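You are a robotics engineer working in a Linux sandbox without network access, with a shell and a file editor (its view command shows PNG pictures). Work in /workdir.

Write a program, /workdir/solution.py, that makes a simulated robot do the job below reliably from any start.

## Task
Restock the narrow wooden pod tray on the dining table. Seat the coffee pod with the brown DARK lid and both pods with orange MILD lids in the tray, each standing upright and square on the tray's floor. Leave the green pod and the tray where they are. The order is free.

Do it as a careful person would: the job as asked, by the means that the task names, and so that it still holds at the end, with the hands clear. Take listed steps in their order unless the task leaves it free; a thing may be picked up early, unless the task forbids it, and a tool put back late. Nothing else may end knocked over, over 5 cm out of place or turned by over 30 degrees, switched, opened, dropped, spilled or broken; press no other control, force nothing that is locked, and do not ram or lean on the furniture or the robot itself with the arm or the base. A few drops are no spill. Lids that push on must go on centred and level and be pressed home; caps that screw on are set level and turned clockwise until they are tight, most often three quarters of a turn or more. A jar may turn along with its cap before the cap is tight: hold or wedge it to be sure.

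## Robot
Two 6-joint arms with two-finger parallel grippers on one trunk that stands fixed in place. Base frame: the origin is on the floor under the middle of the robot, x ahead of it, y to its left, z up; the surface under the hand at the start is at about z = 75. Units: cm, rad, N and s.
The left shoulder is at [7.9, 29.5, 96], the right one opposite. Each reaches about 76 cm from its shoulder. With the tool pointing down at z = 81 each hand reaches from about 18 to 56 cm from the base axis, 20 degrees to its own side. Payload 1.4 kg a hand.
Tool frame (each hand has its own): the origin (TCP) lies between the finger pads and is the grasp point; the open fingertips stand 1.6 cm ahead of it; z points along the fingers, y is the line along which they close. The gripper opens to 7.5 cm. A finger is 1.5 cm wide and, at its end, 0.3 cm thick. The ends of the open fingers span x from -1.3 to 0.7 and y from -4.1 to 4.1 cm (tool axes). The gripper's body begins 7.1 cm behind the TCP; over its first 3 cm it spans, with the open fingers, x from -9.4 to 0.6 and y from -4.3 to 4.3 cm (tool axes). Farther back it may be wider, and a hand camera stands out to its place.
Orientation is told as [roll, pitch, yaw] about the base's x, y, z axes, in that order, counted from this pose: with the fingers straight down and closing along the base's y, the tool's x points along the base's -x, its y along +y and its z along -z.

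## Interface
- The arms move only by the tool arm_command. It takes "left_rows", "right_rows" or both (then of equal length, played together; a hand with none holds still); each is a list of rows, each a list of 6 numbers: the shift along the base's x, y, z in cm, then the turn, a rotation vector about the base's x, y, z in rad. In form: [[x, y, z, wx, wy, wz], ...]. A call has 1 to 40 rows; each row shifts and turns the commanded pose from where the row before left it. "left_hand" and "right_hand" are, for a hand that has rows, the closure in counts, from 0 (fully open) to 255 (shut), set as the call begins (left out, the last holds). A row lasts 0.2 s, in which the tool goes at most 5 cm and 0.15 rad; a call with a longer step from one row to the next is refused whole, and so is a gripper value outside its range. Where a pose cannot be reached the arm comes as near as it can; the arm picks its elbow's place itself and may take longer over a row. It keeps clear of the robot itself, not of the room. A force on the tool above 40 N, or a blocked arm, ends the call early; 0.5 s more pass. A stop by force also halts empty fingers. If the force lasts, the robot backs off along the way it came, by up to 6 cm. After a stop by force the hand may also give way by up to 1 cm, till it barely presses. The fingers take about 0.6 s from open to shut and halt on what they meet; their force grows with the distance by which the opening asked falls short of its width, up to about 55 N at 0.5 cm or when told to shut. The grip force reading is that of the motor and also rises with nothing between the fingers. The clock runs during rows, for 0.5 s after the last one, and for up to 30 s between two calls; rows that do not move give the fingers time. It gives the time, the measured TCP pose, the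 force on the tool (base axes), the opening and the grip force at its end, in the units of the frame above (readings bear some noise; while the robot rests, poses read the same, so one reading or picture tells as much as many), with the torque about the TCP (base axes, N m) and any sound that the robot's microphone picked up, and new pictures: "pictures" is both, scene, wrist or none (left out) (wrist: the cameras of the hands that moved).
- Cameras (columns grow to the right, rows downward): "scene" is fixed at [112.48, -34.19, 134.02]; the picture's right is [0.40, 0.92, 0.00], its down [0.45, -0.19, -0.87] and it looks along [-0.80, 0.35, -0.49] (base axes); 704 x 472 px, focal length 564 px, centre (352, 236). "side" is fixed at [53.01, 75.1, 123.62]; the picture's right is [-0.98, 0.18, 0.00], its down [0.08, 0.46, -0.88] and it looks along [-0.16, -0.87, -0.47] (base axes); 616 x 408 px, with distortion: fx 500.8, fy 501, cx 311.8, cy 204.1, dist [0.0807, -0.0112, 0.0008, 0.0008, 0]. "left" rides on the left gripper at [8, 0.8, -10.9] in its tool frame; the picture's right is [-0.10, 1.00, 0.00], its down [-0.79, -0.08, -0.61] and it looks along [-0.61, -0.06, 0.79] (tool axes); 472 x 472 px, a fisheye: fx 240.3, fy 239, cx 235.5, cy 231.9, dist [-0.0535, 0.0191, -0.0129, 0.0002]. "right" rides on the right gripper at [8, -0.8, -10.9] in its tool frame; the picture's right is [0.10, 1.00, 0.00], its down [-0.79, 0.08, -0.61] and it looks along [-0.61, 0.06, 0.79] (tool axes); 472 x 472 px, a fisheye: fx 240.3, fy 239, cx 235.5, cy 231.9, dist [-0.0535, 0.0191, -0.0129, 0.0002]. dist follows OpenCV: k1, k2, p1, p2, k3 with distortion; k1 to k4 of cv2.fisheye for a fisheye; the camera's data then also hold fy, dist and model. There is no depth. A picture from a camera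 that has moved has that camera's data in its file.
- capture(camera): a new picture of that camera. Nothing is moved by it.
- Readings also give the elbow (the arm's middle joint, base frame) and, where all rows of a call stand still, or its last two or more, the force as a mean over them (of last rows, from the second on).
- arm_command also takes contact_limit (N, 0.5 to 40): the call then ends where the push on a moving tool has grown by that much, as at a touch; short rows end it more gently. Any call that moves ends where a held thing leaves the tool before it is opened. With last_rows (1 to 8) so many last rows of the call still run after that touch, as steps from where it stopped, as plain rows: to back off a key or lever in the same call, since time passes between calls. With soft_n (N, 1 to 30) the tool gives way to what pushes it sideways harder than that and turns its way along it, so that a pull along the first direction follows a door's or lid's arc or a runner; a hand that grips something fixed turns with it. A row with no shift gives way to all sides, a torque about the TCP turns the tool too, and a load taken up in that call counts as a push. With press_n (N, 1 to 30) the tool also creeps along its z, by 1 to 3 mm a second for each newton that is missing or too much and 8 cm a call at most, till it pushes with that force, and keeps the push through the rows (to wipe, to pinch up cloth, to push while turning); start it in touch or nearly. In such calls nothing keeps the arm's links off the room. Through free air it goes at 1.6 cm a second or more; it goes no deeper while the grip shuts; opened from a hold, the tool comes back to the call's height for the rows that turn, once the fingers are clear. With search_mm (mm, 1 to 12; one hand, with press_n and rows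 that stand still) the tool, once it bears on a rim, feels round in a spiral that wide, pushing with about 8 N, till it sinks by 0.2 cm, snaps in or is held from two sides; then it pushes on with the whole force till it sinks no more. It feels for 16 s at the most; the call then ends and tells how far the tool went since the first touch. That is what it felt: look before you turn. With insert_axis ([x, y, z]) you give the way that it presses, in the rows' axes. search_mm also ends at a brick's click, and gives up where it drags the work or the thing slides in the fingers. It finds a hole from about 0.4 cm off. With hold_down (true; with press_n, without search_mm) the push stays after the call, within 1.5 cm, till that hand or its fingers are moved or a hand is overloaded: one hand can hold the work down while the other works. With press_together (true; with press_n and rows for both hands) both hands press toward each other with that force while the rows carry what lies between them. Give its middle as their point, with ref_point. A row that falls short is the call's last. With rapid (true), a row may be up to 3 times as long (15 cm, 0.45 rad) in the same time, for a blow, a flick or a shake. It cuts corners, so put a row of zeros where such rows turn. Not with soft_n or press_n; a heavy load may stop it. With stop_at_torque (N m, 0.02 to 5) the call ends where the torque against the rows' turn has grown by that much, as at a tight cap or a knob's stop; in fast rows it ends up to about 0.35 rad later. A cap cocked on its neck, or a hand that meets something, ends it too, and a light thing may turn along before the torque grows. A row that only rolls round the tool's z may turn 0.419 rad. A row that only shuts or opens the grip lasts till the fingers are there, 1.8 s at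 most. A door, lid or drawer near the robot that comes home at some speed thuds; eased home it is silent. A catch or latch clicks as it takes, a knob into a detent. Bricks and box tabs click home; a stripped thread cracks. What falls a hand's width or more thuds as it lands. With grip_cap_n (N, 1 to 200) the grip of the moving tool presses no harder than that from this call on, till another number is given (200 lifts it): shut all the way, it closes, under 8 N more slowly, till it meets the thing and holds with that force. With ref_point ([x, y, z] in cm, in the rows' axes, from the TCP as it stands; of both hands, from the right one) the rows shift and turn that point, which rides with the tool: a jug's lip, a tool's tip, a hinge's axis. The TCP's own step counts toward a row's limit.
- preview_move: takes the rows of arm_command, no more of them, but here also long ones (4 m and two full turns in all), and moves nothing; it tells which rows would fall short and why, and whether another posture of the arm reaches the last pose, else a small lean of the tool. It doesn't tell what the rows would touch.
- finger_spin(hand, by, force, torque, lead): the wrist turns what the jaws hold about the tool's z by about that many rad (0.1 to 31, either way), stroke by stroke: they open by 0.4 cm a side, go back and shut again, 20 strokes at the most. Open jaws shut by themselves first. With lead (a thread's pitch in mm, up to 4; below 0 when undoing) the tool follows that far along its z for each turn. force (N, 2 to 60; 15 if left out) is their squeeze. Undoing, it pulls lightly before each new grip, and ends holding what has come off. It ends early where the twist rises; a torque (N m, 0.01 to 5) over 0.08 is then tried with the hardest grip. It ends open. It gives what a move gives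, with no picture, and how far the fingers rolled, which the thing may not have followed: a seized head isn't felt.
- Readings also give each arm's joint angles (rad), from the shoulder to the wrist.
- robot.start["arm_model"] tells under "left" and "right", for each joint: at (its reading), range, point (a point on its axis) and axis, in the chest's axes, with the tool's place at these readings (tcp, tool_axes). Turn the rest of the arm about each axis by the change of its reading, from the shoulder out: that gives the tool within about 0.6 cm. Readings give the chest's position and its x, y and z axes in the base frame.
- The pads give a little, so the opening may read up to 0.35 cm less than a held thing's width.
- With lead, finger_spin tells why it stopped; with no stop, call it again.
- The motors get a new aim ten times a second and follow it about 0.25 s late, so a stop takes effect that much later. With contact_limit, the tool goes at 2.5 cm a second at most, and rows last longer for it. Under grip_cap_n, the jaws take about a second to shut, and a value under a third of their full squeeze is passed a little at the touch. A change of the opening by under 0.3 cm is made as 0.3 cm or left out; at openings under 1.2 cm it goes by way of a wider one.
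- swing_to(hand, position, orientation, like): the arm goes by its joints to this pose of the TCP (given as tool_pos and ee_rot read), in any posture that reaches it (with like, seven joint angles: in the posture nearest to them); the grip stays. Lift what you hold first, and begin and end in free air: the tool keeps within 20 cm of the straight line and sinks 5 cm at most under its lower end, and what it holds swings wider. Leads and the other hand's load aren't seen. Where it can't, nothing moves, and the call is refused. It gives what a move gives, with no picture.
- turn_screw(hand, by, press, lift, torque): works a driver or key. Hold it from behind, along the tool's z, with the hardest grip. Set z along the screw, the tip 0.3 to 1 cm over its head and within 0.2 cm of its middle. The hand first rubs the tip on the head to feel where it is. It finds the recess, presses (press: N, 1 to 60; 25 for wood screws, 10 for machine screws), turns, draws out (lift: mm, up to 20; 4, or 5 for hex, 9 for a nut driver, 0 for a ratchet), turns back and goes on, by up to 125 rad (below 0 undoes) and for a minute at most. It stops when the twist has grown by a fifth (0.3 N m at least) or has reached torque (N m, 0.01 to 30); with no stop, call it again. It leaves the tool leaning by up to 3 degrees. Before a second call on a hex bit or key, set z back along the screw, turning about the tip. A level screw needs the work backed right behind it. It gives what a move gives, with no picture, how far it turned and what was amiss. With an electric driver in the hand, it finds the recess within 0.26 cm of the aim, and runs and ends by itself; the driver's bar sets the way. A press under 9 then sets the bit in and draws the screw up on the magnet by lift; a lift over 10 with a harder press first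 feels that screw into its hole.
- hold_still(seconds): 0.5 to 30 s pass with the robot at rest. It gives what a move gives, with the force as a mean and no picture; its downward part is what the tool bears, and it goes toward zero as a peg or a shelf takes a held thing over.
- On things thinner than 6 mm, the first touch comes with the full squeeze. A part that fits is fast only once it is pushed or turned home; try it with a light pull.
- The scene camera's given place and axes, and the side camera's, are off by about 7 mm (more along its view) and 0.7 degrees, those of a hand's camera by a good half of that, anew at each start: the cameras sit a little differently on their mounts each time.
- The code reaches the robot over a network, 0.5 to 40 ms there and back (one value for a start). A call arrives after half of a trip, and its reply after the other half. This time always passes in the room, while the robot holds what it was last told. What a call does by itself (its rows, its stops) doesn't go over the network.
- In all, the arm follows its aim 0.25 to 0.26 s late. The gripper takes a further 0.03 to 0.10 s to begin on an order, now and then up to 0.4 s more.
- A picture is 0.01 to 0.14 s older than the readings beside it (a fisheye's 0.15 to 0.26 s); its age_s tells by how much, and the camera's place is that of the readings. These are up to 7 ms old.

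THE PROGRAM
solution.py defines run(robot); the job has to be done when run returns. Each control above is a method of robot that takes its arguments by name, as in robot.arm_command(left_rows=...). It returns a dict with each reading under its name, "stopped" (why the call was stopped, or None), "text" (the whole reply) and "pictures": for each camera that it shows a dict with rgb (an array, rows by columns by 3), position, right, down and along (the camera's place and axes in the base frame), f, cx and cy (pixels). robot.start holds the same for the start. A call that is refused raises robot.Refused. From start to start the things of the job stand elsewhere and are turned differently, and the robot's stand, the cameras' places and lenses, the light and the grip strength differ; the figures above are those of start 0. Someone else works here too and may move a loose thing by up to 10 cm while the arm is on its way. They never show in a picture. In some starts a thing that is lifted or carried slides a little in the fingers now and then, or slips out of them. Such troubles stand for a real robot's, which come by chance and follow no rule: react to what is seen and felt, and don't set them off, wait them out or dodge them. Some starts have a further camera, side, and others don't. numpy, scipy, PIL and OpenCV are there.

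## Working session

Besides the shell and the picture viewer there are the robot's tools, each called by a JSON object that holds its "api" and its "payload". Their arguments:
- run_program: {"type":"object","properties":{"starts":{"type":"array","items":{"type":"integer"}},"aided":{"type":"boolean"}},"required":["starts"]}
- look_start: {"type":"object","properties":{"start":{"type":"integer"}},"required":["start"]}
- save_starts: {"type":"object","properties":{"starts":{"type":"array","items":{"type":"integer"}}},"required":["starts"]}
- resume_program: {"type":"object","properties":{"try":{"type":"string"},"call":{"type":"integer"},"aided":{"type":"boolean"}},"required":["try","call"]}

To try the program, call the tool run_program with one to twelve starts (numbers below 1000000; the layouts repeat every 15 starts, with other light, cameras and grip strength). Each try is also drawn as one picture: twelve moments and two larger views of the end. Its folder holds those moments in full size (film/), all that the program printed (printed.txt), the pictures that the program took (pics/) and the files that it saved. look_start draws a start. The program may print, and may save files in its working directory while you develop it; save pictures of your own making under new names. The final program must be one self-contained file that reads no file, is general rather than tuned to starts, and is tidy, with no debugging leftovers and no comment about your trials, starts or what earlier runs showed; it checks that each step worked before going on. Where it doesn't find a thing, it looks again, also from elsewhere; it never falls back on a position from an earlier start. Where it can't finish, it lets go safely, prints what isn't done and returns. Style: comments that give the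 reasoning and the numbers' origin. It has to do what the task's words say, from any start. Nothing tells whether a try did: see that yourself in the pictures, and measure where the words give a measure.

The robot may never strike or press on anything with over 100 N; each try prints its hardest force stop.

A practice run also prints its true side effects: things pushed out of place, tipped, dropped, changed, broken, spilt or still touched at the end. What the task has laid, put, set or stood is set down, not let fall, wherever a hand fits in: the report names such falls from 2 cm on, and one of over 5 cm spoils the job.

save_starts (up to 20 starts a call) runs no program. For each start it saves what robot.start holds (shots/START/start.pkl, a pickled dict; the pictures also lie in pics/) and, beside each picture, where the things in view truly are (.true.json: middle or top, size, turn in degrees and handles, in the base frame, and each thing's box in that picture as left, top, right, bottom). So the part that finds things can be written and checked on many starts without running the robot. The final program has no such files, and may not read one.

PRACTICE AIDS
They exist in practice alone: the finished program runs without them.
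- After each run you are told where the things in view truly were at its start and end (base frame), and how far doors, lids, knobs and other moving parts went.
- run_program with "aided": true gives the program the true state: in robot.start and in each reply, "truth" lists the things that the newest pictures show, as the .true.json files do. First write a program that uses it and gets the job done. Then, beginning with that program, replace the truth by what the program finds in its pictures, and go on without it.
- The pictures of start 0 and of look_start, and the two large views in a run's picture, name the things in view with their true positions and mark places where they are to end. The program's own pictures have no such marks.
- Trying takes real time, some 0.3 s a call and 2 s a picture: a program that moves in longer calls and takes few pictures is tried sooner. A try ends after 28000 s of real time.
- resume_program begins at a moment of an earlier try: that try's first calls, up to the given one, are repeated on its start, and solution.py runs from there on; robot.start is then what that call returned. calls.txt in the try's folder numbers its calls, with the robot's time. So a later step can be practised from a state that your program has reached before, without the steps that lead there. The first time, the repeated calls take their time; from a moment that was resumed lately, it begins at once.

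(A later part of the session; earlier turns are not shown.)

```bash
cd /workdir; sed -n 1,420p dev/sol.py
```

```text
"""Seat the DARK pod and both MILD pods upright in the narrow wooden tray.

All cameras together give a map of the tray and the pods. A small planner picks
the hand, the lean of the tool and the place in the tray. Each grip and each
set-down is then steered by the hand's own camera, because the arm's readings
can be a centimetre and several degrees off. Lengths are in cm, angles in rad.
"""
import copy
import itertools
from collections import namedtuple
from functools import cached_property

import cv2
import numpy as np
from scipy.spatial.transform import Rotation

# ---------------------------------------------------------------- the things

TABLE_Z = 75.0                        # given; each view refines it for itself
POD_HEIGHT, POD_RADIUS = 4.6, 2.3     # a pod is a tapered cup with a foil lid
LID_RADIUS = 2.25                     # the coloured part, within a pale rim
NECK_RADIUS, FOOT_RADIUS = 2.15, 1.7  # the cup under its rim and at its foot
LYING = 1.44                          # its lean when it lies on its rim and its foot
TRAY_SIZE = np.array([24.0, 7.5, 2.0])
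TRAY_WALL, TRAY_FLOOR = 0.7, 0.5      # so it is 22.6 x 6.1 inside
TRAY_CORNER = 1.0                     # radii, measured in pictures: of its corners,
TRAY_FOOT, TRAY_RIM = 0.6, 0.25       # and of its wall's lower and upper edge
# Nothing beyond this patch of table is within either arm's reach.
WORK_X, WORK_Y = (16.0, 82.0), (-56.0, 56.0)
# Where a pod could be set down for a new grip, if the table proves to be bare there.
SPOTS = np.array([(x, y, TABLE_Z) for x in range(32, 57, 6) for y in range(-36, 37, 8)])

UP = np.array([0.0, 0.0, 1.0])
TOOL_DOWN = np.diag([-1.0, 1.0, -1.0])   # the tool's axes at zero roll, pitch, yaw
SIDE = {"left": 1, "right": -1}
WANTED = {"warm": 3, "green": 1}         # DARK and MILD lids are both "warm": all three go in


class Setback(Exception):
    """A step did not work out; the job goes on from a fresh look."""


def turn(vector):
    return Rotation.from_rotvec(vector).as_matrix()


def unit(vectors):
    return vectors / (np.linalg.norm(vectors, axis=-1, keepdims=True) + 1e-12)


def ramp(values, low, high):
    """A soft threshold: 0 up to low, 1 from high on."""
    return np.clip((values - low) / (high - low), 0, 1)


def circle(radius, z, angles):
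    return np.stack([radius * np.cos(angles), radius * np.sin(angles), np.full(np.shape(angles), z)], -1)


def heading(yaw):
    return circle(1.0, 0.0, yaw)


def apart(a, b):
    """The distance between two points, seen from above."""
    return float(np.hypot(a[0] - b[0], a[1] - b[1]))


# ------------------------------------------------------------------ pictures

class View:
    """One picture: its camera, its colour maps, and a correction of its pose.

    The correction (fix) is a tilt about the base's x and y around a pivot, and
    a lift. It makes the table lie level at TABLE_Z. For a hand's camera the
    pivot is the TCP, so what is measured near the fingers holds for the arm's
    readings, however far off these are.
    """

    def __init__(self, picture, hand=None):
        self.lens, self.fixed = picture, hand is None
        self.expected = np.zeros(3)
        if self.fixed:
            self.origin = np.array(picture["position"], float)
            self.axes = np.array([picture[k] for k in ("right", "down", "along")], float).T
            self.pivot = self.origin
            self.doubt = np.array([0.012, 0.012, 0.7])      # given: 0.7 degrees, 7 mm
        else:
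            self.origin = hand.position + hand.axes @ hand.camera_origin
            self.axes = hand.axes @ hand.camera_axes
            self.pivot = hand.position
            self.doubt = np.array([0.05, 0.05, 0.6])        # given: 2 to 6 degrees, some mm
        self.limit = 3.5 * self.doubt
        if hand is not None and hand.fix is not None:
            # Most of an arm's error stays with it from one posture to the next.
            self.expected, self.doubt = hand.fix * [0.7, 0.7, 1], np.array([0.035, 0.035, 0.3])
        self.fix = self.expected
        self.map_colours(picture["rgb"])
        self.fingers = np.zeros_like(self.hidden)
        for finger in hand.finger_corners() if hand is not None else []:
            self.hide(finger, self.fingers)
        self.hidden = np.maximum(self.hidden, self.fingers)

    def corrected(self, origin, axes, fix=None):
        """The true pose of something that rides with the camera and is read to be here."""
        fix = self.fix if fix is None else fix
        tilt = turn([fix[0], fix[1], 0.0])
        return self.pivot + tilt @ (origin - self.pivot) + fix[2] * UP, tilt @ axes

    def camera(self, fix=None):
        return self.corrected(self.origin, self.axes, fix)

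    def eye(self):
        return self.camera()[0]

    def plausible(self):
        return bool((np.abs(self.fix) < self.limit).all())

    def project(self, points, fix=None):
        origin, axes = self.camera(fix)
        x, y, z = np.moveaxis((points - origin) @ axes, -1, 0)
        lens, k = self.lens, self.lens.get("dist")
        if lens.get("model") == "fisheye":
            off = np.hypot(x, y) + 1e-9
            angle = np.arctan2(off, z)
            seen = np.minimum(angle, 1.35)      # the polynomial folds back far outside the picture
            gain = (seen * np.polyval([k[3], k[2], k[1], k[0], 1], seen ** 2) + angle - seen) / off
            x, y = x * gain, y * gain
        else:
            x, y = x / np.maximum(z, 1e-3), y / np.maximum(z, 1e-3)
            if k is not None:
                r2 = np.minimum(x * x + y * y, 1.5)
                gain = np.polyval([k[4], k[1], k[0], 1], r2)
                x, y = (x * gain + 2 * k[2] * x * y + k[3] * (r2 + 2 * x * x),
                        y * gain + 2 * k[3] * x * y + k[2] * (r2 + 2 * y * y))
        return np.stack([lens["cx"] + lens["f"] * x, lens["cy"] + lens.get("fy", lens["f"]) * y], -1)

    def scale(self, point):
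        """Pixels per cm at this point."""
        return self.lens["f"] / np.linalg.norm(point - self.eye(), axis=-1)

    @staticmethod
    def sample(image, pixels, outside=0.0):
        """The image's values at these pixels, which come in an array of any shape."""
        flat = np.clip(pixels.reshape(-1, 2), -9, 9999).astype(np.float32)
        rows = np.pad(flat, ((0, -len(flat) % 256), (0, 0))).reshape(-1, 256, 2)
        values = cv2.remap(image, rows, None, cv2.INTER_LINEAR, borderValue=(outside,) * 3)
        return values.reshape(-1, *image.shape[2:])[:len(flat)].reshape(pixels.shape[:-1] + image.shape[2:])

    def table_white(self, rgb):
        """The marble's colour in this picture, to take out exposure and cast."""
        x, y = np.meshgrid(np.arange(32.0, 80.0), np.arange(-45.0, 45.0))
        colours = self.sample(rgb, self.project(np.stack([x, y, x * 0 + TABLE_Z], -1))).reshape(-1, 3)
        colours = colours[colours.min(1) > 10]
        if len(colours) < 100:
            colours = rgb.reshape(-1, 3) + 1
        colours = colours[colours.min(1) > 0.6 * np.percentile(colours.min(1), 85)]
        unclipped = colours[colours.max(1) < 250]
        tints = unclipped if len(unclipped) > 20 else colours
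        return np.median(tints / tints.mean(1, keepdims=True), 0) * np.median(colours.mean(1))

    def map_colours(self, rgb):
        """How much each pixel looks like a warm lid, the green lid, wood or table.

        (R - G) / (R - B) hardly changes under shadow or white glare. It is 0.33
        to 0.46 on the wood, 0.3 on a cup and 0.5 to 0.7 on orange and brown
        lids. Where the red channel clips, both drop, the more the paler they get.
        """
        raw = cv2.GaussianBlur(rgb.astype(np.float32), (0, 0), 0.7)
        self.colour = (raw / self.table_white(raw)).astype(np.float32)
        r, g, b = np.moveaxis(self.colour, -1, 0)
        strength = (r - b) / (r + 0.1)
        hue = (r - g) / np.maximum(r - b, 1e-3)
        clipped = ramp(raw[..., 0], 244, 252) * np.interp(strength, [0.1, 0.2, 0.35, 0.7], [0, 0.2, 0.2, 0.06])
        # Clipped marble turns greenish when balanced, so green must show in the raw colours too.
        green = np.minimum((g - r) / (g + 0.1), (raw[..., 1] - raw[..., 0]) / (raw[..., 1] + 20) + 0.03)
        light = self.colour.mean(-1)
        self.maps = {
            "warm": ramp(hue + clipped, 0.45, 0.50) * ramp(strength, 0.04, 0.11),
            "green": ramp(green, 0.04, 0.10) * ramp(g - b, -0.04, 0.0),
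            "wood": (1 - ramp(hue + np.minimum(clipped, 0.07), 0.45, 0.50)) * ramp(strength, 0.22, 0.40),
            "tinted": ramp(strength, 0.22, 0.40),       # takes in shaded wood, which turns as red as a lid
            "table": ramp(light, 0.38, 0.48) * (1 - ramp(strength, 0.15, 0.25)),
            "finger": (1 - ramp(light, 0.40, 0.60)) * (1 - ramp(strength, 0.20, 0.35)),
        }
        # The robot is black and grey; what lies behind it is unknown.
        self.hidden = ((light < 0.33) & (np.abs(strength) < 0.16) & (green < 0.08)).astype(np.float32)

    def hide(self, points, mask=None):
        """Mark what lies behind the convex body with these corners as unknown."""
        mask = self.hidden if mask is None else mask
        hull = cv2.convexHull(np.clip(self.project(points), -2000, 2000).round().astype(np.int32))
        cv2.fillConvexPoly(mask, hull, 1.0)
        cv2.polylines(mask, [hull], True, 1.0, 2)

    def sharpness(self, points):
        """Pixels per cm of table at these points, the foreshortened way."""
        return -unit(points - self.eye())[..., 2] * self.scale(points)

    def tells(self, points):
        """Which of these points on the table are seen steeply and closely enough to tell."""
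        rays = unit(points - self.eye())
        return (rays[..., 2] < -0.14) & (self.sharpness(points) > 1.0) & (rays @ self.camera()[1][:, 2] > 0.3)

    def say(self, points):
        """How much this view counts for a faint shape at these points: its pixels per cm over 3."""
        clear = self.sample(cv2.dilate(self.hidden, np.ones((15, 15))), self.project(points), 1.0) < 0.1
        return self.tells(points) * clear * np.maximum(self.scale(points) - 3, 0)

    @cached_property
    def grain(self):
        """Each pixel's slope of light and tint, as the cosine and sine of twice its direction.

        Slopes under 1.2 % a pixel fade out, for the cameras' noise is about that.
        """
        r, _, b = np.moveaxis(self.colour, -1, 0)
        dy, dx = np.gradient(np.dstack([np.log(self.colour.mean(-1) + 0.1), (r - b) / (r + 0.1)]), axis=(0, 1))
        xx, yy, xy = (dx * dx).sum(-1), (dy * dy).sum(-1), (dx * dy).sum(-1)
        gain = (1 - cv2.dilate(self.hidden, np.ones((5, 5)))) / (xx + yy + 0.012 ** 2)
        return np.dstack([(xx - yy) * gain, 2 * xy * gain]).astype(np.float32)

    def edge_across(self, pixels, normals):
        """1 where an edge runs across the normal, -1 where one runs along it, 0 where there is none."""
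        x, y = np.moveaxis(normals, -1, 0)
        return (self.sample(self.grain, pixels) * np.stack([x * x - y * y, 2 * x * y], -1)).sum(-1)

    def find_edges(self, pixels, normals, reach, colour, plain, hidden):
        """Along each outward normal, find where this colour ends, within reach pixels.

        The colour map tells which edge is meant; at the points marked plain, any
        clear edge will do. The steepest change next to it tells where it is, to
        a fraction of a pixel. Gives the offsets, which of them are edges, and
        which could be seen.
        """
        half = int(np.ceil(2 * reach))
        steps = np.arange(-half - 6, half + 7) * 0.5
        line = pixels[:, None] + normals[:, None] * steps[:, None]

        def band(values, first, last):
            return np.mean([values[:, 6 + k:7 + 2 * half + k] for k in range(first, last + 1)], 0)

        likeness, rgb = self.sample(self.maps[colour], line), self.sample(self.colour, line)
        blocked = band(self.sample(hidden, line, 1.0), -2, 6) > 0.25
        change = band(rgb, 1, 2) - band(rgb, -2, -1)
        # The tray's shadow begins at its foot, so there only a change of tint counts.
        slope = np.abs(change[..., 0] - change[..., 2]) if colour == "tinted" else np.linalg.norm(change, axis=-1)
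        contrast = np.linalg.norm(band(rgb, 2, 5) - band(rgb, -5, -2), axis=-1)
        drop = np.where(np.reshape(plain, (-1, 1)), slope / (slope + 0.07),
                        band(likeness, -6, -2) - band(likeness, 2, 6)) * ~blocked
        offsets = steps[6:-6]
        best = np.argmax(drop - 0.25 * np.abs(offsets) / reach, 1)
        weight = slope ** 4 * (np.abs(offsets - offsets[best, None]) <= 2) + 1e-12
        rows = np.arange(len(best))
        found = (drop[rows, best] > 0.4) & (contrast[rows, best] > 0.09)
        return (weight * offsets).sum(1) / weight.sum(1), found, found | ~blocked[:, half]


# --------------------------------------------------- things and their outlines

FREE = 10.0     # a doubt so wide that it holds nothing back


class Thing:
    """A body of known shape at origin and axes, to be fitted to a picture.

    doubt says how far it may be from there (x, y, z and turns about them; 0
    is fixed). outline(eye) gives, in its own frame, points on its outline as
    seen from the eye, the outline's direction there, points inside it, and
    which of them are plain edges that no colour map shows.
    """

    def __init__(self, origin, axes, doubt):
        self.origin, self.axes, self.doubt = np.array(origin, float), axes, np.array(doubt, float)
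        self.weight = 0.0       # how much its sighting counts in the map
        # For each point of the outline, after a fit:
        self.on_edge = self.in_sight = np.zeros(1, bool)

    def support(self):
        """The share of its outline in sight that lies on an edge."""
        return self.on_edge.sum() / max(self.in_sight.sum(), 1)

    def belied(self, support):
        """Is enough of its outline in sight to tell, and has it less than this support?"""
        return self.in_sight.sum() > 10 and self.support() < support

    def world(self, points):
        return self.origin + points @ self.axes.T

    def local(self, points):
        return (points - self.origin) @ self.axes


class Pod(Thing):
    """Its origin is the middle of its lid, and its z points out of the lid."""

    def __init__(self, origin, colour, axes=np.eye(3), doubt=(FREE, FREE, 0.1, 0, 0, 0)):
        super().__init__(origin, axes, doubt)
        self.colour = colour

    def outline(self, eye):
        angles = np.linspace(0, 2 * np.pi, 40, endpoint=False)
        return circle(LID_RADIUS, 0, angles), circle(1, 0, angles + np.pi / 2), np.zeros((40, 3)), False

    def corners(self, margin=0.0):
        angles = np.linspace(0, 2 * np.pi, 16, endpoint=False)
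        return self.world(np.vstack([circle(POD_RADIUS + margin, margin, angles),
                                     circle(FOOT_RADIUS + margin, -POD_HEIGHT - margin, angles)]))

    def shows_letters(self, view):
        """Lids carry white letters, which lookalike patches of floor or chair lack."""
        angles = np.linspace(0, 2 * np.pi, 30, endpoint=False)
        spots = np.vstack([circle(radius, 0, angles) for radius in (0.3, 0.7, 1.1, 1.5, 1.8)])
        blue = view.sample(view.colour, view.project(self.world(spots)))[:, 2]
        return np.ptp(np.percentile(blue, [20, 92])) > 0.06 and np.percentile(blue, 92) > 0.25

    def foot(self):
        return self.origin - POD_HEIGHT * self.axes[:, 2]

    def middle(self):
        return self.origin - POD_HEIGHT / 2 * self.axes[:, 2]

    def bottom(self):
        return self.corners()[:, 2].min()

    def lean(self):
        return np.arccos(np.clip(self.axes[2, 2], -1, 1))

    def fallen(self):
        return self.lean() > 0.6        # from here on its weight hangs outside its foot


class WholePod(Pod):
    """A pod fitted by its cup as well: for close views, where the lid may be edge-on or turned away."""

    @staticmethod
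    def shows_lid(eye):
        return eye[2] > 0.2 * np.linalg.norm(eye)

    def outline(self, eye):
        taper = (NECK_RADIUS - FOOT_RADIUS) / POD_HEIGHT
        facing = np.arctan2(eye[1], eye[0])
        # The cup's side is seen within this angle of the part that faces the eye.
        half = np.arccos(np.clip((NECK_RADIUS + taper * eye[2]) / np.hypot(eye[0], eye[1]), -1, 1))
        depths = np.linspace(-0.7, 0.4 - POD_HEIGHT, 10)
        parts = []
        for angle in (facing - half, facing + half) if 0.6 < half < 2.6 else ():
            side = circle(NECK_RADIUS + taper * depths, 0, np.full(10, angle)) + depths[:, None] * UP
            parts.append((side, np.tile(unit(side[0] - side[-1]), (10, 1)), depths[:, None] * UP))
        # The outline follows an end's near arc, or its far arc if that end faces the eye.
        near, far = (middle + np.linspace(-0.8, 0.8, 14) * width
                     for middle, width in ((facing, half), (facing + np.pi, np.pi - half)))
        lid_shows = self.shows_lid(eye)
        ends = [(FOOT_RADIUS, -POD_HEIGHT, far if eye[2] < -POD_HEIGHT else near)] if half > 0.6 else []
        if eye[2] + POD_HEIGHT < -0.2 * np.linalg.norm(eye):
            ends.append((FOOT_RADIUS, -POD_HEIGHT, near))       # the foot shows all round
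        if not lid_shows:
            ends.append((POD_RADIUS, 0, far if eye[2] > 0 else near))
        for radius, z, angles in ends:
            parts.append((circle(radius, z, angles), circle(1, 0, angles + np.pi / 2),
                          np.tile(-POD_HEIGHT / 2 * UP, (14, 1))))
        plain = sum(len(part[0]) for part in parts)
        if lid_shows:
            parts.append(super().outline(eye)[:3])
        points, along, inside = map(np.vstack, zip(*parts))
        return points, along, inside, np.arange(len(points)) < plain


class Tray(Thing):
    """Its origin is under its middle, on the table, and its x runs along it."""

    colour = "tinted"

    def __init__(self, x, y, yaw, doubt=(FREE, FREE, 0, 0, 0, 1)):
        super().__init__([x, y, TABLE_Z], turn(yaw * UP), doubt)

    def outline(self, eye):
        a, b = TRAY_SIZE[:2] / 2 - TRAY_CORNER
        # 30 points along each side, then 16 round each end, its corners included.
        bends = np.r_[-1.1, -0.8, -0.5, np.zeros(10), 0.5, 0.8, 1.1]
        across = np.r_[[-b] * 3, np.linspace(-b, b, 10), [b] * 3]
        core = np.array([(x, s * b, 0) for s in (1, -1) for x in np.linspace(-a, a, 30)]
                        + [(s * a, s * y, 0) for s in (1, -1) for y in across])
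        out = circle(1, 0, np.r_[[np.pi / 2] * 30, [-np.pi / 2] * 30, bends, bends + np.pi])
        points = core + TRAY_CORNER * out
        # A wall that faces the eye ends where the ray grazes its rounded foot, any other at its rim.
        facing = ((eye - points) * out).sum(1)[:, None]
        radius = np.where(facing > 0, TRAY_FOOT, TRAY_RIM)
        centre = points - radius * out + np.where(facing > 0, radius, TRAY_SIZE[2] - radius) * UP
        points = centre + radius * unit((eye[2] - TRAY_SIZE[2] / 2) * out - facing * UP)
        return points, np.cross(UP, out), points - out, False

    def yaw(self):
        return np.arctan2(self.axes[1, 0], self.axes[0, 0])

    def turned_from(self, other):
        """Its yaw less the other's; both ends of a tray are alike."""
        return (self.yaw() - other.yaw() + np.pi / 2) % np.pi - np.pi / 2

    def matches(self, other):
        """Do these agree within the errors of two cameras? 6 degrees of a hand's are 6 cm across the table."""
        return apart(self.origin, other.origin) < 8.0 and abs(self.turned_from(other)) < 0.22

    def pinned(self):
        """Did the fit find three of its four walls? Pods may well cover the fourth."""
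        walls = np.add.reduceat(self.on_edge.astype(int), [0, 30, 60, 76])
        return self.support() > 0.7 and np.sort(walls)[1] >= 4 and walls.sum() >= 24

    def holds(self, point, margin=0.0):
        """Is this point over the tray's floor, margin or more from its walls?"""
        return bool((np.abs(self.local(point)[:2]) < TRAY_SIZE[:2] / 2 - TRAY_WALL - margin).all())


def outline_pixels(view, thing):
    """A thing's outline in its own frame and in the picture, its outward normals, its plain points."""
    points, along, inside, plain = thing.outline(thing.local(view.eye()))
    pixels = view.project(thing.world(points))
    normals = unit(view.project(thing.world(points + 0.02 * along)) - pixels)[:, ::-1] * [1, -1]
    normals *= np.sign((normals * (pixels - view.project(thing.world(inside)))).sum(1))[:, None]
    return points, pixels, normals, plain
```

```bash
cd /workdir; sed -n 420,880p dev/sol.py
```

```text
def fit(view, things, reaches, hidden=None, covariance=None):
    """Move the things, and correct the view, till their outlines lie on edges.

    There is one round for each reach (cm): look for edges that far from the
    outlines, then solve for the poses that meet them, weighed against the doubts.
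    Gives the covariance that is left; an earlier one may be added to the doubts.
    """
    hidden = view.hidden if hidden is None else hidden
    starts = [(thing.origin, thing.axes) for thing in things]
    doubt = np.concatenate([view.doubt] + [thing.doubt for thing in things])
    state = np.concatenate([view.fix - view.expected, np.zeros(6 * len(things))])
    free = np.flatnonzero(doubt)
    prior = np.linalg.inv(np.diag(doubt[free] ** 2) + (0 if covariance is None else covariance))

    def pose(i, state):
        change = state[3 + 6 * i:9 + 6 * i]
        return starts[i][0] + change[:3], turn(change[3:]) @ starts[i][1]

    for reach in reaches:
        matches = []
        for i, thing in enumerate(things):
            points, pixels, normals, plain = outline_pixels(view, thing)
            scale = view.scale(thing.world(points)).mean()
            mask = hidden
            if isinstance(thing, Tray):     # pods cover parts of the tray's outline
                mask = hidden.copy()
                for pod in things:
                    if isinstance(pod, Pod):
                        view.hide(pod.corners(), mask)
            span = max(2.0, reach * scale)
            offsets, found, thing.in_sight = view.find_edges(pixels, normals, span, thing.colour, plain, mask)
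            thing.on_edge = found & (np.abs(offsets) < max(1.2, 0.1 * scale))
            goals = pixels + normals * offsets[:, None]
            matches.append((points[found], normals[found], goals[found], np.full(found.sum(), span / 4)))

        def misfit(state):
            parts = []
            for i, (points, normals, goals, _) in enumerate(matches):
                origin, axes = pose(i, state)
                parts.append(((view.project(origin + points @ axes.T, view.expected + state[:3]) - goals) * normals).sum(1))
            return np.concatenate(parts)

        spread = np.concatenate([match[3] for match in matches])
        error = misfit(state)
        slope = np.stack([(misfit(state + 1e-4 * np.eye(len(state))[k]) - error) / 1e-4 for k in free], 1)
        step = np.zeros(len(free))
        for widen in (3, 1.5, 1, 1):
            # Stray edges (letters, shadows) get little weight. Neighbouring points
            # share their errors, so each counts as good to three times the spread.
            weight = 1 / (1 + ((error + slope @ step) / (widen * spread)) ** 2) / (3 * spread) ** 2
            normal = slope.T @ (slope * weight[:, None]) + prior
            step = -np.linalg.solve(normal, slope.T @ (weight * error) + prior @ state[free])
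        state[free] += step
        view.fix = view.expected + state[:3]
        for i, thing in enumerate(things):
            thing.origin, thing.axes = pose(i, state)
    return np.linalg.inv(normal)


class Tracker:
    """Follows one thing through a hand's views on its way down.

    One view, above all a slanting one, mixes up range, height and tilt. The
    arm's errors change little over a short move, so views from several heights
    sort them out. This is a Kalman filter, with fit() as its update.
    """

    def __init__(self, view, thing, drift, hidden):
        self.thing, self.drift, self.view = thing, np.array(drift), view
        self.covariance = fit(view, [thing], (0.6, 0.4, 0.25, 0.15, 0.15), hidden)

    def update(self, view, hidden):
        view.fix = view.expected = self.view.fix
        view.doubt, self.thing.doubt = np.array([0.008, 0.008, 0.08]), self.drift
        self.covariance = fit(view, [self.thing], (1.4, 1.0, 0.7, 0.4, 0.25, 0.15, 0.15), hidden, self.covariance)
        self.view = view


def table_grid(step, z):
    x, y = np.meshgrid(np.arange(*WORK_X, step), np.arange(*WORK_Y, step), indexing="ij")
    return np.stack([x, y, np.full(x.shape, z)], -1)


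def fit_tray(view, tray):
    """Fit the tray from a rough pose. If that fails, the view is left as it was.

    Its long sides hold it everywhere but lengthwise, so it is slid along them
    to where its whole outline has wood within and none without.
    """
    before = view.fix
    fit(view, [tray], (2.0, 1.5, 1.0, 0.6))
    start, best = tray.origin, (-np.inf, None)
    for shift in np.arange(-9, 9.1, 0.5):
        tray.origin = start + shift * tray.axes[:, 0]
        points, pixels, normals, _ = outline_pixels(view, tray)
        depth = (0.3 * view.scale(tray.world(points)) + 1)[:, None] * normals
        inner, outer = (view.sample(view.maps["wood"], pixels + s * depth) for s in (-1, 1))
        bare = view.sample(view.maps["table"], pixels - depth)
        shown = 1 - view.sample(view.hidden, pixels, 1.0)
        # Only an end can tell; the sides just must not run out over bare table.
        score = (shown * (inner - outer))[60:].sum() - (shown * bare).sum() - 0.1 * abs(shift)
        if score > best[0]:
            best = (score, tray.origin)
    tray.origin = best[1]
    fit(view, [tray], (0.8, 0.5, 0.3, 0.25, 0.25))
    if tray.pinned() and view.plausible():
        return tray
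    view.fix = before
    return None


def find_tray(view):
    """Search the table for a wooden oblong with marble round it, and fit the tray."""
    cell = 0.5
    grid = table_grid(cell, TABLE_Z + TRAY_SIZE[2] / 2)
    pixels = view.project(grid)
    shown = (1 - view.sample(view.hidden, pixels, 1.0)) * view.tells(grid)
    wood, table = (view.sample(view.maps[k], pixels) * shown for k in ("wood", "table"))
    x, y = np.meshgrid(*[np.arange(-32, 33) * cell] * 2, indexing="ij")
    best = (0.0, None)
    for yaw in np.radians(np.arange(0, 180, 5)):
        beyond = np.maximum(np.abs(x * np.cos(yaw) + y * np.sin(yaw)) - TRAY_SIZE[0] / 2,
                            np.abs(y * np.cos(yaw) - x * np.sin(yaw)) - TRAY_SIZE[1] / 2)
        inner, outer = (beyond < 0).astype(np.float32), ((beyond > 0.7) & (beyond < 2.7)).astype(np.float32)
        score = (cv2.filter2D(wood - 0.5 * table, -1, inner / inner.sum(), borderType=cv2.BORDER_CONSTANT)
                 + cv2.filter2D(0.3 * table - wood, -1, outer / outer.sum(), borderType=cv2.BORDER_CONSTANT))
        if score.max() > best[0]:
            best = (score.max(), (*grid.reshape(-1, 3)[score.argmax(), :2], yaw))
    return fit_tray(view, Tray(*best[1])) if best[0] > 0.35 else None


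def find_lids(view, colour, axes, z, doubt):
    """Search the table for lids of this colour, turned by axes, with their middle at z."""
    spots = table_grid(0.5, z).reshape(-1, 3)
    rays = spots - view.eye()
    pixels = view.project(spots)
    # A lid seen at under 8 degrees is too thin to tell.
    keep = ((view.sample(cv2.blur(view.maps[colour], (7, 7)), pixels) > 0.2)
            & (-unit(rays) @ axes[:, 2] > 0.14) & view.tells(spots))
    if not keep.any():
        return []
    spots, pixels = spots[keep], pixels[keep]
    angles = np.linspace(0, 2 * np.pi, 20, endpoint=False)
    rim = view.project(spots[:, None] + circle(LID_RADIUS, 0, angles) @ axes.T) - pixels[:, None]
    scores = 0
    for size in (0.85, 1.0, 1.18):      # an error in the camera's tilt changes the range
        inner, outer = (pixels[:, None] + rim * size * share for share in (0.78, 1.3))
        drop = view.sample(view.maps[colour], inner) - view.sample(view.maps[colour], outer)
        scores = np.maximum(scores, drop.mean(1))
    pods, before = [], view.fix
    for _ in range(12):
        k = int(np.argmax(scores))
        if scores[k] < 0.3:
            break
        scores[np.linalg.norm(spots - spots[k], axis=1) < 2.5] = 0
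        pod = Pod(spots[k], colour, axes, doubt)
        fit(view, [pod], (0.8, 0.5, 0.3, 0.2, 0.2))
        real = view.plausible() and pod.support() > 0.6 and pod.in_sight.mean() > 0.55 and pod.shows_letters(view)
        # Undo this one lid's correction of the view, but keep the lid on its ray.
        (eye, fitted), view.fix = view.camera(), before
        ray = view.camera()[1] @ fitted.T @ (pod.origin - eye)
        pod.origin = view.eye() + ray * (z - view.eye()[2]) / min(ray[2], -1e-3)
        if real and all(apart(pod.origin, other.origin) > 3 for other in pods):
            pods.append(pod)
    return pods


# -------------------------------------------------------------------- the map

class Scene:
    """The tray (or None) and the pods: as one view shows them, or as a map of several."""

    def __init__(self, tray, pods, view=None):
        self.tray, self.pods, self.view = tray, pods, view

    def coloured(self, colour):
        return [pod for pod in self.pods if pod.colour == colour]

    def nearest(self, pod, within):
        """This scene's pod that stands for that one, or None."""
        near = [other for other in self.coloured(pod.colour) if apart(other.middle(), pod.middle()) < within]
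        return min(near, key=lambda other: apart(other.middle(), pod.middle()), default=None)

    def rules_out(self, pod, origin):
        """Has this view a better sight of that place than the pod had, and no such lid there?"""
        view = self.view
        # A pale link of an arm, in a fixed camera's way, would pass for bare table.
        if view is None or view.fixed or pod.fallen():
            return False
        if not view.tells(origin) or view.sharpness(origin) ** 2 < pod.weight:
            return False
        angles = np.linspace(0, 2 * np.pi, 24, endpoint=False)
        pixels = view.project(origin + np.vstack([circle(radius, 0, angles) for radius in (0.7, 1.5, 2.3)]))
        return (view.sample(view.hidden, pixels, 1.0).mean() < 0.1
                and view.sample(view.maps[pod.colour], pixels).mean() < 0.05)


def look(view, known=None):
    """What one picture shows. known is the map so far, if there is one."""
    def standing():
        return [pod for colour in WANTED
                for pod in find_lids(view, colour, np.eye(3), TABLE_Z + POD_HEIGHT, (FREE, FREE, 0.3, 0, 0, 0))]

    # A pod before the tray's wall would pass for its end, so pods are blanked out first.
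    pods, hidden = standing(), view.hidden.copy()
    for pod in pods + (known.pods if known is not None else []):
        view.hide(pod.corners(0.2))
    tray = None
    if known is not None and known.tray is not None:
        tray = fit_tray(view, Tray(*known.tray.origin[:2], known.tray.yaw()))
    tray = tray or find_tray(view)
    view.hidden = hidden
    if tray is not None:
        pods = standing()       # again, now that the tray has levelled the view
    for pod in pods:
        if tray is not None and tray.holds(pod.origin):
            ray = pod.origin - view.eye()
            pod.origin = pod.origin + ray * TRAY_FLOOR / ray[2]
        pod.doubt[2] = 0.1
    for pod in known.pods if known is not None else []:
        spot = laid_over(pod.middle(), known.tray, tray)
        if pod.fallen() and view.say(spot) > 4:
            pod = resting(spot, pod.axes, tray)
            score, shift = match(view, pod, 3.6)
            if score > 0.3:
                # It may have rolled, or lean on the tray's wall.
                pod = WholePod(pod.origin + shift, "warm", pod.axes, (FREE, FREE, 0.15, 0.1, 0.1, 0.2))
                pods = [other for other in pods if apart(other.origin, pod.origin) > 4.0] + [pod]
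    things = pods + ([tray] if tray is not None else [])
    if things:
        fit(view, things, (0.6, 0.4, 0.25, 0.2, 0.2))
    for thing in things:
        thing.weight = view.sharpness(thing.origin) ** 2
    return Scene(tray, pods, view)


def laid_over(points, source, target):
    """Points of a view that shows the tray as source, for one that shows it as target.

    Each camera is off by some centimetres as a whole, and this takes it out.
    """
    if source is None or target is None or not source.matches(target):
        return points
    return target.origin + (points - source.origin) @ turn(target.turned_from(source) * UP).T


def merge(scenes, wanted):
    """One map from several scenes, with at most the wanted number of pods of each colour."""
    trays, tray = [scene.tray for scene in scenes if scene.tray is not None], None
    if trays:
        best = max(trays, key=lambda a: sum(b.weight for b in trays if a.matches(b)))
        group = [other for other in trays if best.matches(other)]
        poses = [(*other.origin[:2], best.yaw() + other.turned_from(best)) for other in group]
        tray = Tray(*np.average(poses, axis=0, weights=[other.weight for other in group]))
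    sightings = [(pod, laid_over(pod.origin, scene.tray, tray)) for scene in scenes for pod in scene.pods]
    groups = []
    for pod, origin in sorted(sightings, key=lambda sighting: -sighting[0].weight):
        # Two pods cannot be nearer than their width, so nearer sightings are of one pod.
        group = next((g for g in groups if apart(g[0][1], origin) < 1.7 * POD_RADIUS), None)
        if group is None:
            groups.append([(pod, origin)])
        elif group[0][0].colour == pod.colour:
            group.append((pod, origin))
    pods = []
    for group in sorted(groups, key=lambda g: -sum(pod.weight for pod, _ in g)):
        best = group[0][0]
        pod = Pod(np.average([origin for _, origin in group], axis=0, weights=[p.weight for p, _ in group]),
                  best.colour, best.axes)
        pod.weight = best.weight
        if not any(scene.rules_out(pod, laid_over(pod.origin, tray, scene.tray))
                   for scene in scenes if not any(sighting in scene.pods for sighting, _ in group)):
            pods.append(pod)
    return Scene(tray, [pod for colour, count in wanted.items()
                        for pod in [pod for pod in pods if pod.colour == colour][:count]])


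def bareness(view):
    """This view's votes for marble in twelve directions round each of the SPOTS.

    They look 8 cm out, so that a pod which rolls a little stays on the table.
    """
    rings = SPOTS[:, None] + 8 * heading(np.linspace(0, 2 * np.pi, 12, endpoint=False))
    pixels = view.project(rings)
    weight = view.tells(rings) * view.sharpness(rings) ** 2 * (1 - view.sample(view.hidden, pixels, 1.0))
    return weight * (view.sample(view.maps["table"], pixels) - 0.6)


# ---------------------------------------------------------------- fallen pods

# The ways a pod can rest: upright, on its lid, and on its side in 24 directions.
RESTS = [np.eye(3), turn([np.pi, 0, 0])] + [turn(LYING * heading(yaw)) for yaw in np.radians(np.arange(0, 360, 15))]


def resting(place, axes, tray=None):
    """A pod that rests with its middle over this place, turned by axes."""
    pod = WholePod(place + POD_HEIGHT / 2 * axes[:, 2], "warm", axes)
    pod.origin[2] += TABLE_Z - pod.bottom() + (TRAY_FLOOR if tray is not None and tray.holds(place) else 0)
    return pod


def match(view, pod, reach):
    """Slide the pod up to reach cm over the table, to where the picture looks most like it.

    Its cream cup has the marble's colour, so shape has to tell: edges that run
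    with the outline, no vein across the cup, and the lid where it should show.
    Gives the score (marble gets up to about 0.35, a pod 0.4 to 1) and the shift.
    """
    steps = np.arange(-reach, reach + 0.1, 0.2)
    shifts = np.stack(np.meshgrid(steps, steps, 0.0), -1).reshape(-1, 3)
    slides = (view.project(pod.middle() + shifts) - view.project(pod.middle()))[:, None]
    _, pixels, normals, _ = outline_pixels(view, pod)
    lengths = np.linalg.norm(np.gradient(pixels, axis=0), axis=1).clip(0, 0.4 * view.scale(pod.origin))
    scores = view.edge_across(pixels + slides, normals) @ lengths / lengths.sum()

    eye = pod.local(view.eye())
    angles, depths = np.meshgrid(np.arctan2(eye[1], eye[0]) + np.linspace(-0.7, 0.7, 4), np.linspace(1, 3.8, 5))
    cup = view.project(pod.world(circle(1.95, 0, angles.ravel()) - depths.reshape(-1, 1) * UP)) + slides
    veins = np.maximum(view.edge_across(cup, unit(view.project(pod.origin) - view.project(pod.foot()))), 0)
    scores -= np.hypot(*unit(eye)[:2]) * (0.5 * veins + view.sample(view.maps["warm"], cup)).mean(1)
    if pod.shows_lid(eye):
        lid = view.project(pod.world(circle(1.7, 0, np.linspace(0, 2 * np.pi, 12, endpoint=False)))) + slides
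        scores += 0.5 * (view.sample(view.maps["warm"], lid).mean(1) - 0.5)
    scores -= 0.08 * np.linalg.norm(shifts, axis=1) / reach
    return scores.max(), shifts[scores.argmax()]


def likely_places(scenes, tray):
    """The 20 places that are most plainly ringed by edges, 1.8 to 3 cm out, in all the views."""
    grid = table_grid(0.7, TABLE_Z + POD_RADIUS)
    outward = heading(np.linspace(0, 2 * np.pi, 24, endpoint=False))[:, :2]
    votes = np.zeros(grid.shape[:2])
    for scene in scenes:
        view, spots = scene.view, laid_over(grid, tray, scene.tray)
        pixels, steps = view.project(spots)[..., None, :], view.scale(spots)[..., None, None] * outward
        ring = np.max([view.edge_across(pixels + radius * steps, outward)
                       for radius in np.arange(1.8, 3.1, 0.2)], 0).mean(-1)
        ring, say = cv2.dilate(ring, np.ones((3, 3))), view.say(spots)
        if say.any():
            votes += say * (ring - np.median(ring[say > 0]))
    places = []
    for _ in range(20):
        places.append(grid.reshape(-1, 3)[votes.argmax()])
        votes[np.linalg.norm(grid - places[-1], axis=-1) < 2.5] = -np.inf
    return places


def weigh(scenes, tray, place):
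    """The evidence of all views for a pod near this place, and its likeliest rest there."""
    evidence, shifts, total = np.zeros(len(RESTS)), np.zeros((len(RESTS), 3)), 1e-9
    for scene in scenes:
        spot = laid_over(place, tray, scene.tray)
        say = scene.view.say(spot)
        for k, axes in enumerate(RESTS if say > 0 else ()):
            score, shift = match(scene.view, resting(spot, axes, scene.tray), 2.0)
            evidence[k] += say * (score - 0.25)
            shifts[k] += say * shift
        total += say
    k = evidence.argmax()
    # Chance scores add up as a square root. Marble then stays under 0.3.
    return evidence[k] / np.sqrt(total + 4), resting(place + shifts[k] / total, RESTS[k], tray)


def with_fallen(known, scenes, count):
    """The map, with up to count warm pods that are sought anew, however they may rest."""
    for scene in scenes:
        for pod in scene.coloured("green"):
            scene.view.hide(pod.corners(0.2))
    standing = known.coloured("warm")
    places = [pod.middle() for pod in standing] + likely_places(scenes, known.tray)
    weighed = sorted((weigh(scenes, known.tray, place) for place in places), key=lambda pair: -pair[0])
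    pods = []
    # One view can take a lying pod's lid for a standing one's, so those come last.
    for pod in [pod for evidence, pod in weighed if evidence > 0.45] + standing:
        if all(apart(pod.middle(), other.middle()) > 4.0 for other in pods):
            pods.append(pod)
    return Scene(known.tray, pods[:count] + known.coloured("green"))

# ------------------------------------------------------------------ the hands

OPEN_WIDTH = 7.5
RELEASE_WIDTH = 6.2     # frees the rim by 0.8 cm a side, and stays clear of the next pod
GRIP_FORCE = 10         # N: ample for a pod of some grams, and easy on its thin cup
# The lid's middle in the tool's frame. The rim then bears on the middle of the
# pads, and the fingertips stay 0.9 cm above the tray's wall.
GRIP = np.array([-0.35, 0.0, -0.6])
LOW_GRIP = np.array([-0.35, 0.0, 0.3])  # for a fallen pod: the fingertips stay 0.5 cm above the table
# With the TCP here, a held pod passes 3.3 cm above the others: a stretched arm dips by up
# to 2.7 cm where its elbow turns back. Any higher, and a pod that slips out bounces farther.
CLEAR_Z = 87.4
STILL = (0.0,) * 6                      # a row that does not move
PARK = (33.0, 38.0, 98.0, -0.3, 0.2)    # x, y, z, yaw, tilt: aside, with a view of the table

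# One finger's outline as the hand's camera sees it, in the tool's frame with y
# counted from the finger's inner face: up the inner edge, over the tip, and
# down the outer edge. The tip is given; the slopes are measured in pictures.
FINGER_EDGE = np.array([[-3.1, 0, -2.0], [-0.8, 0, 1.6], [0.55, 0, 1.6], [0.55, 0.28, 1.6], [0.55, 0.95, -1.5]])
FINGER_BASE = np.array([[0.6, 2.2, -5.5], [0.6, 0, -7.0], [-7.0, 0, -5.5], [-7.0, 2.2, -5.5]])


class Fingers(Thing):
    """Both fingers, in a frame that has the tool's axes and the camera as its origin."""

    colour = "finger"

    def __init__(self, hand):
        # Given: the camera sits about 4 mm and 0.4 degrees off on its mount.
        super().__init__(hand.position + hand.axes @ hand.camera_origin, hand.axes, [0.4] * 3 + [0.007] * 3)
        self.edges = [(FINGER_EDGE + [0, hand.width / 2, 0]) * [1, s, 1] - hand.camera_origin for s in (1, -1)]

    def outline(self, eye):
        points, along, inside = [], [], []
        for edge in self.edges:
            for a, b, count in zip(edge, edge[1:], (12, 5, 3, 14)):
                points += list(a + (b - a) * ((np.arange(count) + 0.5) / count)[:, None])
                along += [unit(b - a)] * count
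                inside += [(edge[0] + edge[2] + edge[-1]) / 3] * count
        return np.array(points), np.array(along), np.array(inside), False


def tool_axes(yaw, tilt):
    """The tool heads along yaw, with its fingers leaning ahead by tilt and its jaws level."""
    return Rotation.from_euler("ZY", np.stack([yaw, np.negative(tilt)], -1)).as_matrix() @ TOOL_DOWN


def grip_place(pod, axes):
    """Where the TCP goes to grip this pod, by its rim unless that is on the table."""
    if not pod.fallen():
        return pod.origin - axes @ GRIP
    # One that lies in the tray is taken with the very tips, which then just clear the wall.
    tips = 0.7 * ramp(pod.bottom() - TABLE_Z, 0.15, 0.35)
    return (pod.origin if pod.lean() < 2.3 else pod.middle()) - axes @ (LOW_GRIP + [0, 0, tips])


class Hand:
    """One arm's readings and moves, and the pod that it holds.

    Rows shift the commanded pose, which the tool trails by up to a centimetre.
    Each move is counted from the measured pose, so the next one takes up what
    the last one left.
    """

    def __init__(self, robot, name):
        self.robot, self.name = robot, name
        self.read(robot.start)
        picture = robot.start["pictures"][name]
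        self.camera_origin = (np.array(picture["position"]) - self.position) @ self.axes
        self.camera_axes = self.axes.T @ np.array([picture[k] for k in ("right", "down", "along")]).T
        self.calibrated = self.parked = self.resting = False
        self.fix = None         # the correction of its view at the last grip
        self.load = None        # the held pod, in the tool's frame
        self.taken_at = None    # the position, yaw and tilt at the last grip
        self.calibrate(picture)

    def read(self, reply):
        self.position = np.array(reply[self.name + "_tool_pos"], float)
        self.axes = Rotation.from_euler("xyz", reply[self.name + "_ee_rot"]).as_matrix() @ TOOL_DOWN
        self.width = reply[self.name + "_gripper_width"]
        self.yaw = np.arctan2(-self.axes[0, 1], self.axes[1, 1])
        self.tilt = np.arctan2(self.axes[:, 2] @ heading(self.yaw), -self.axes[2, 2])
```

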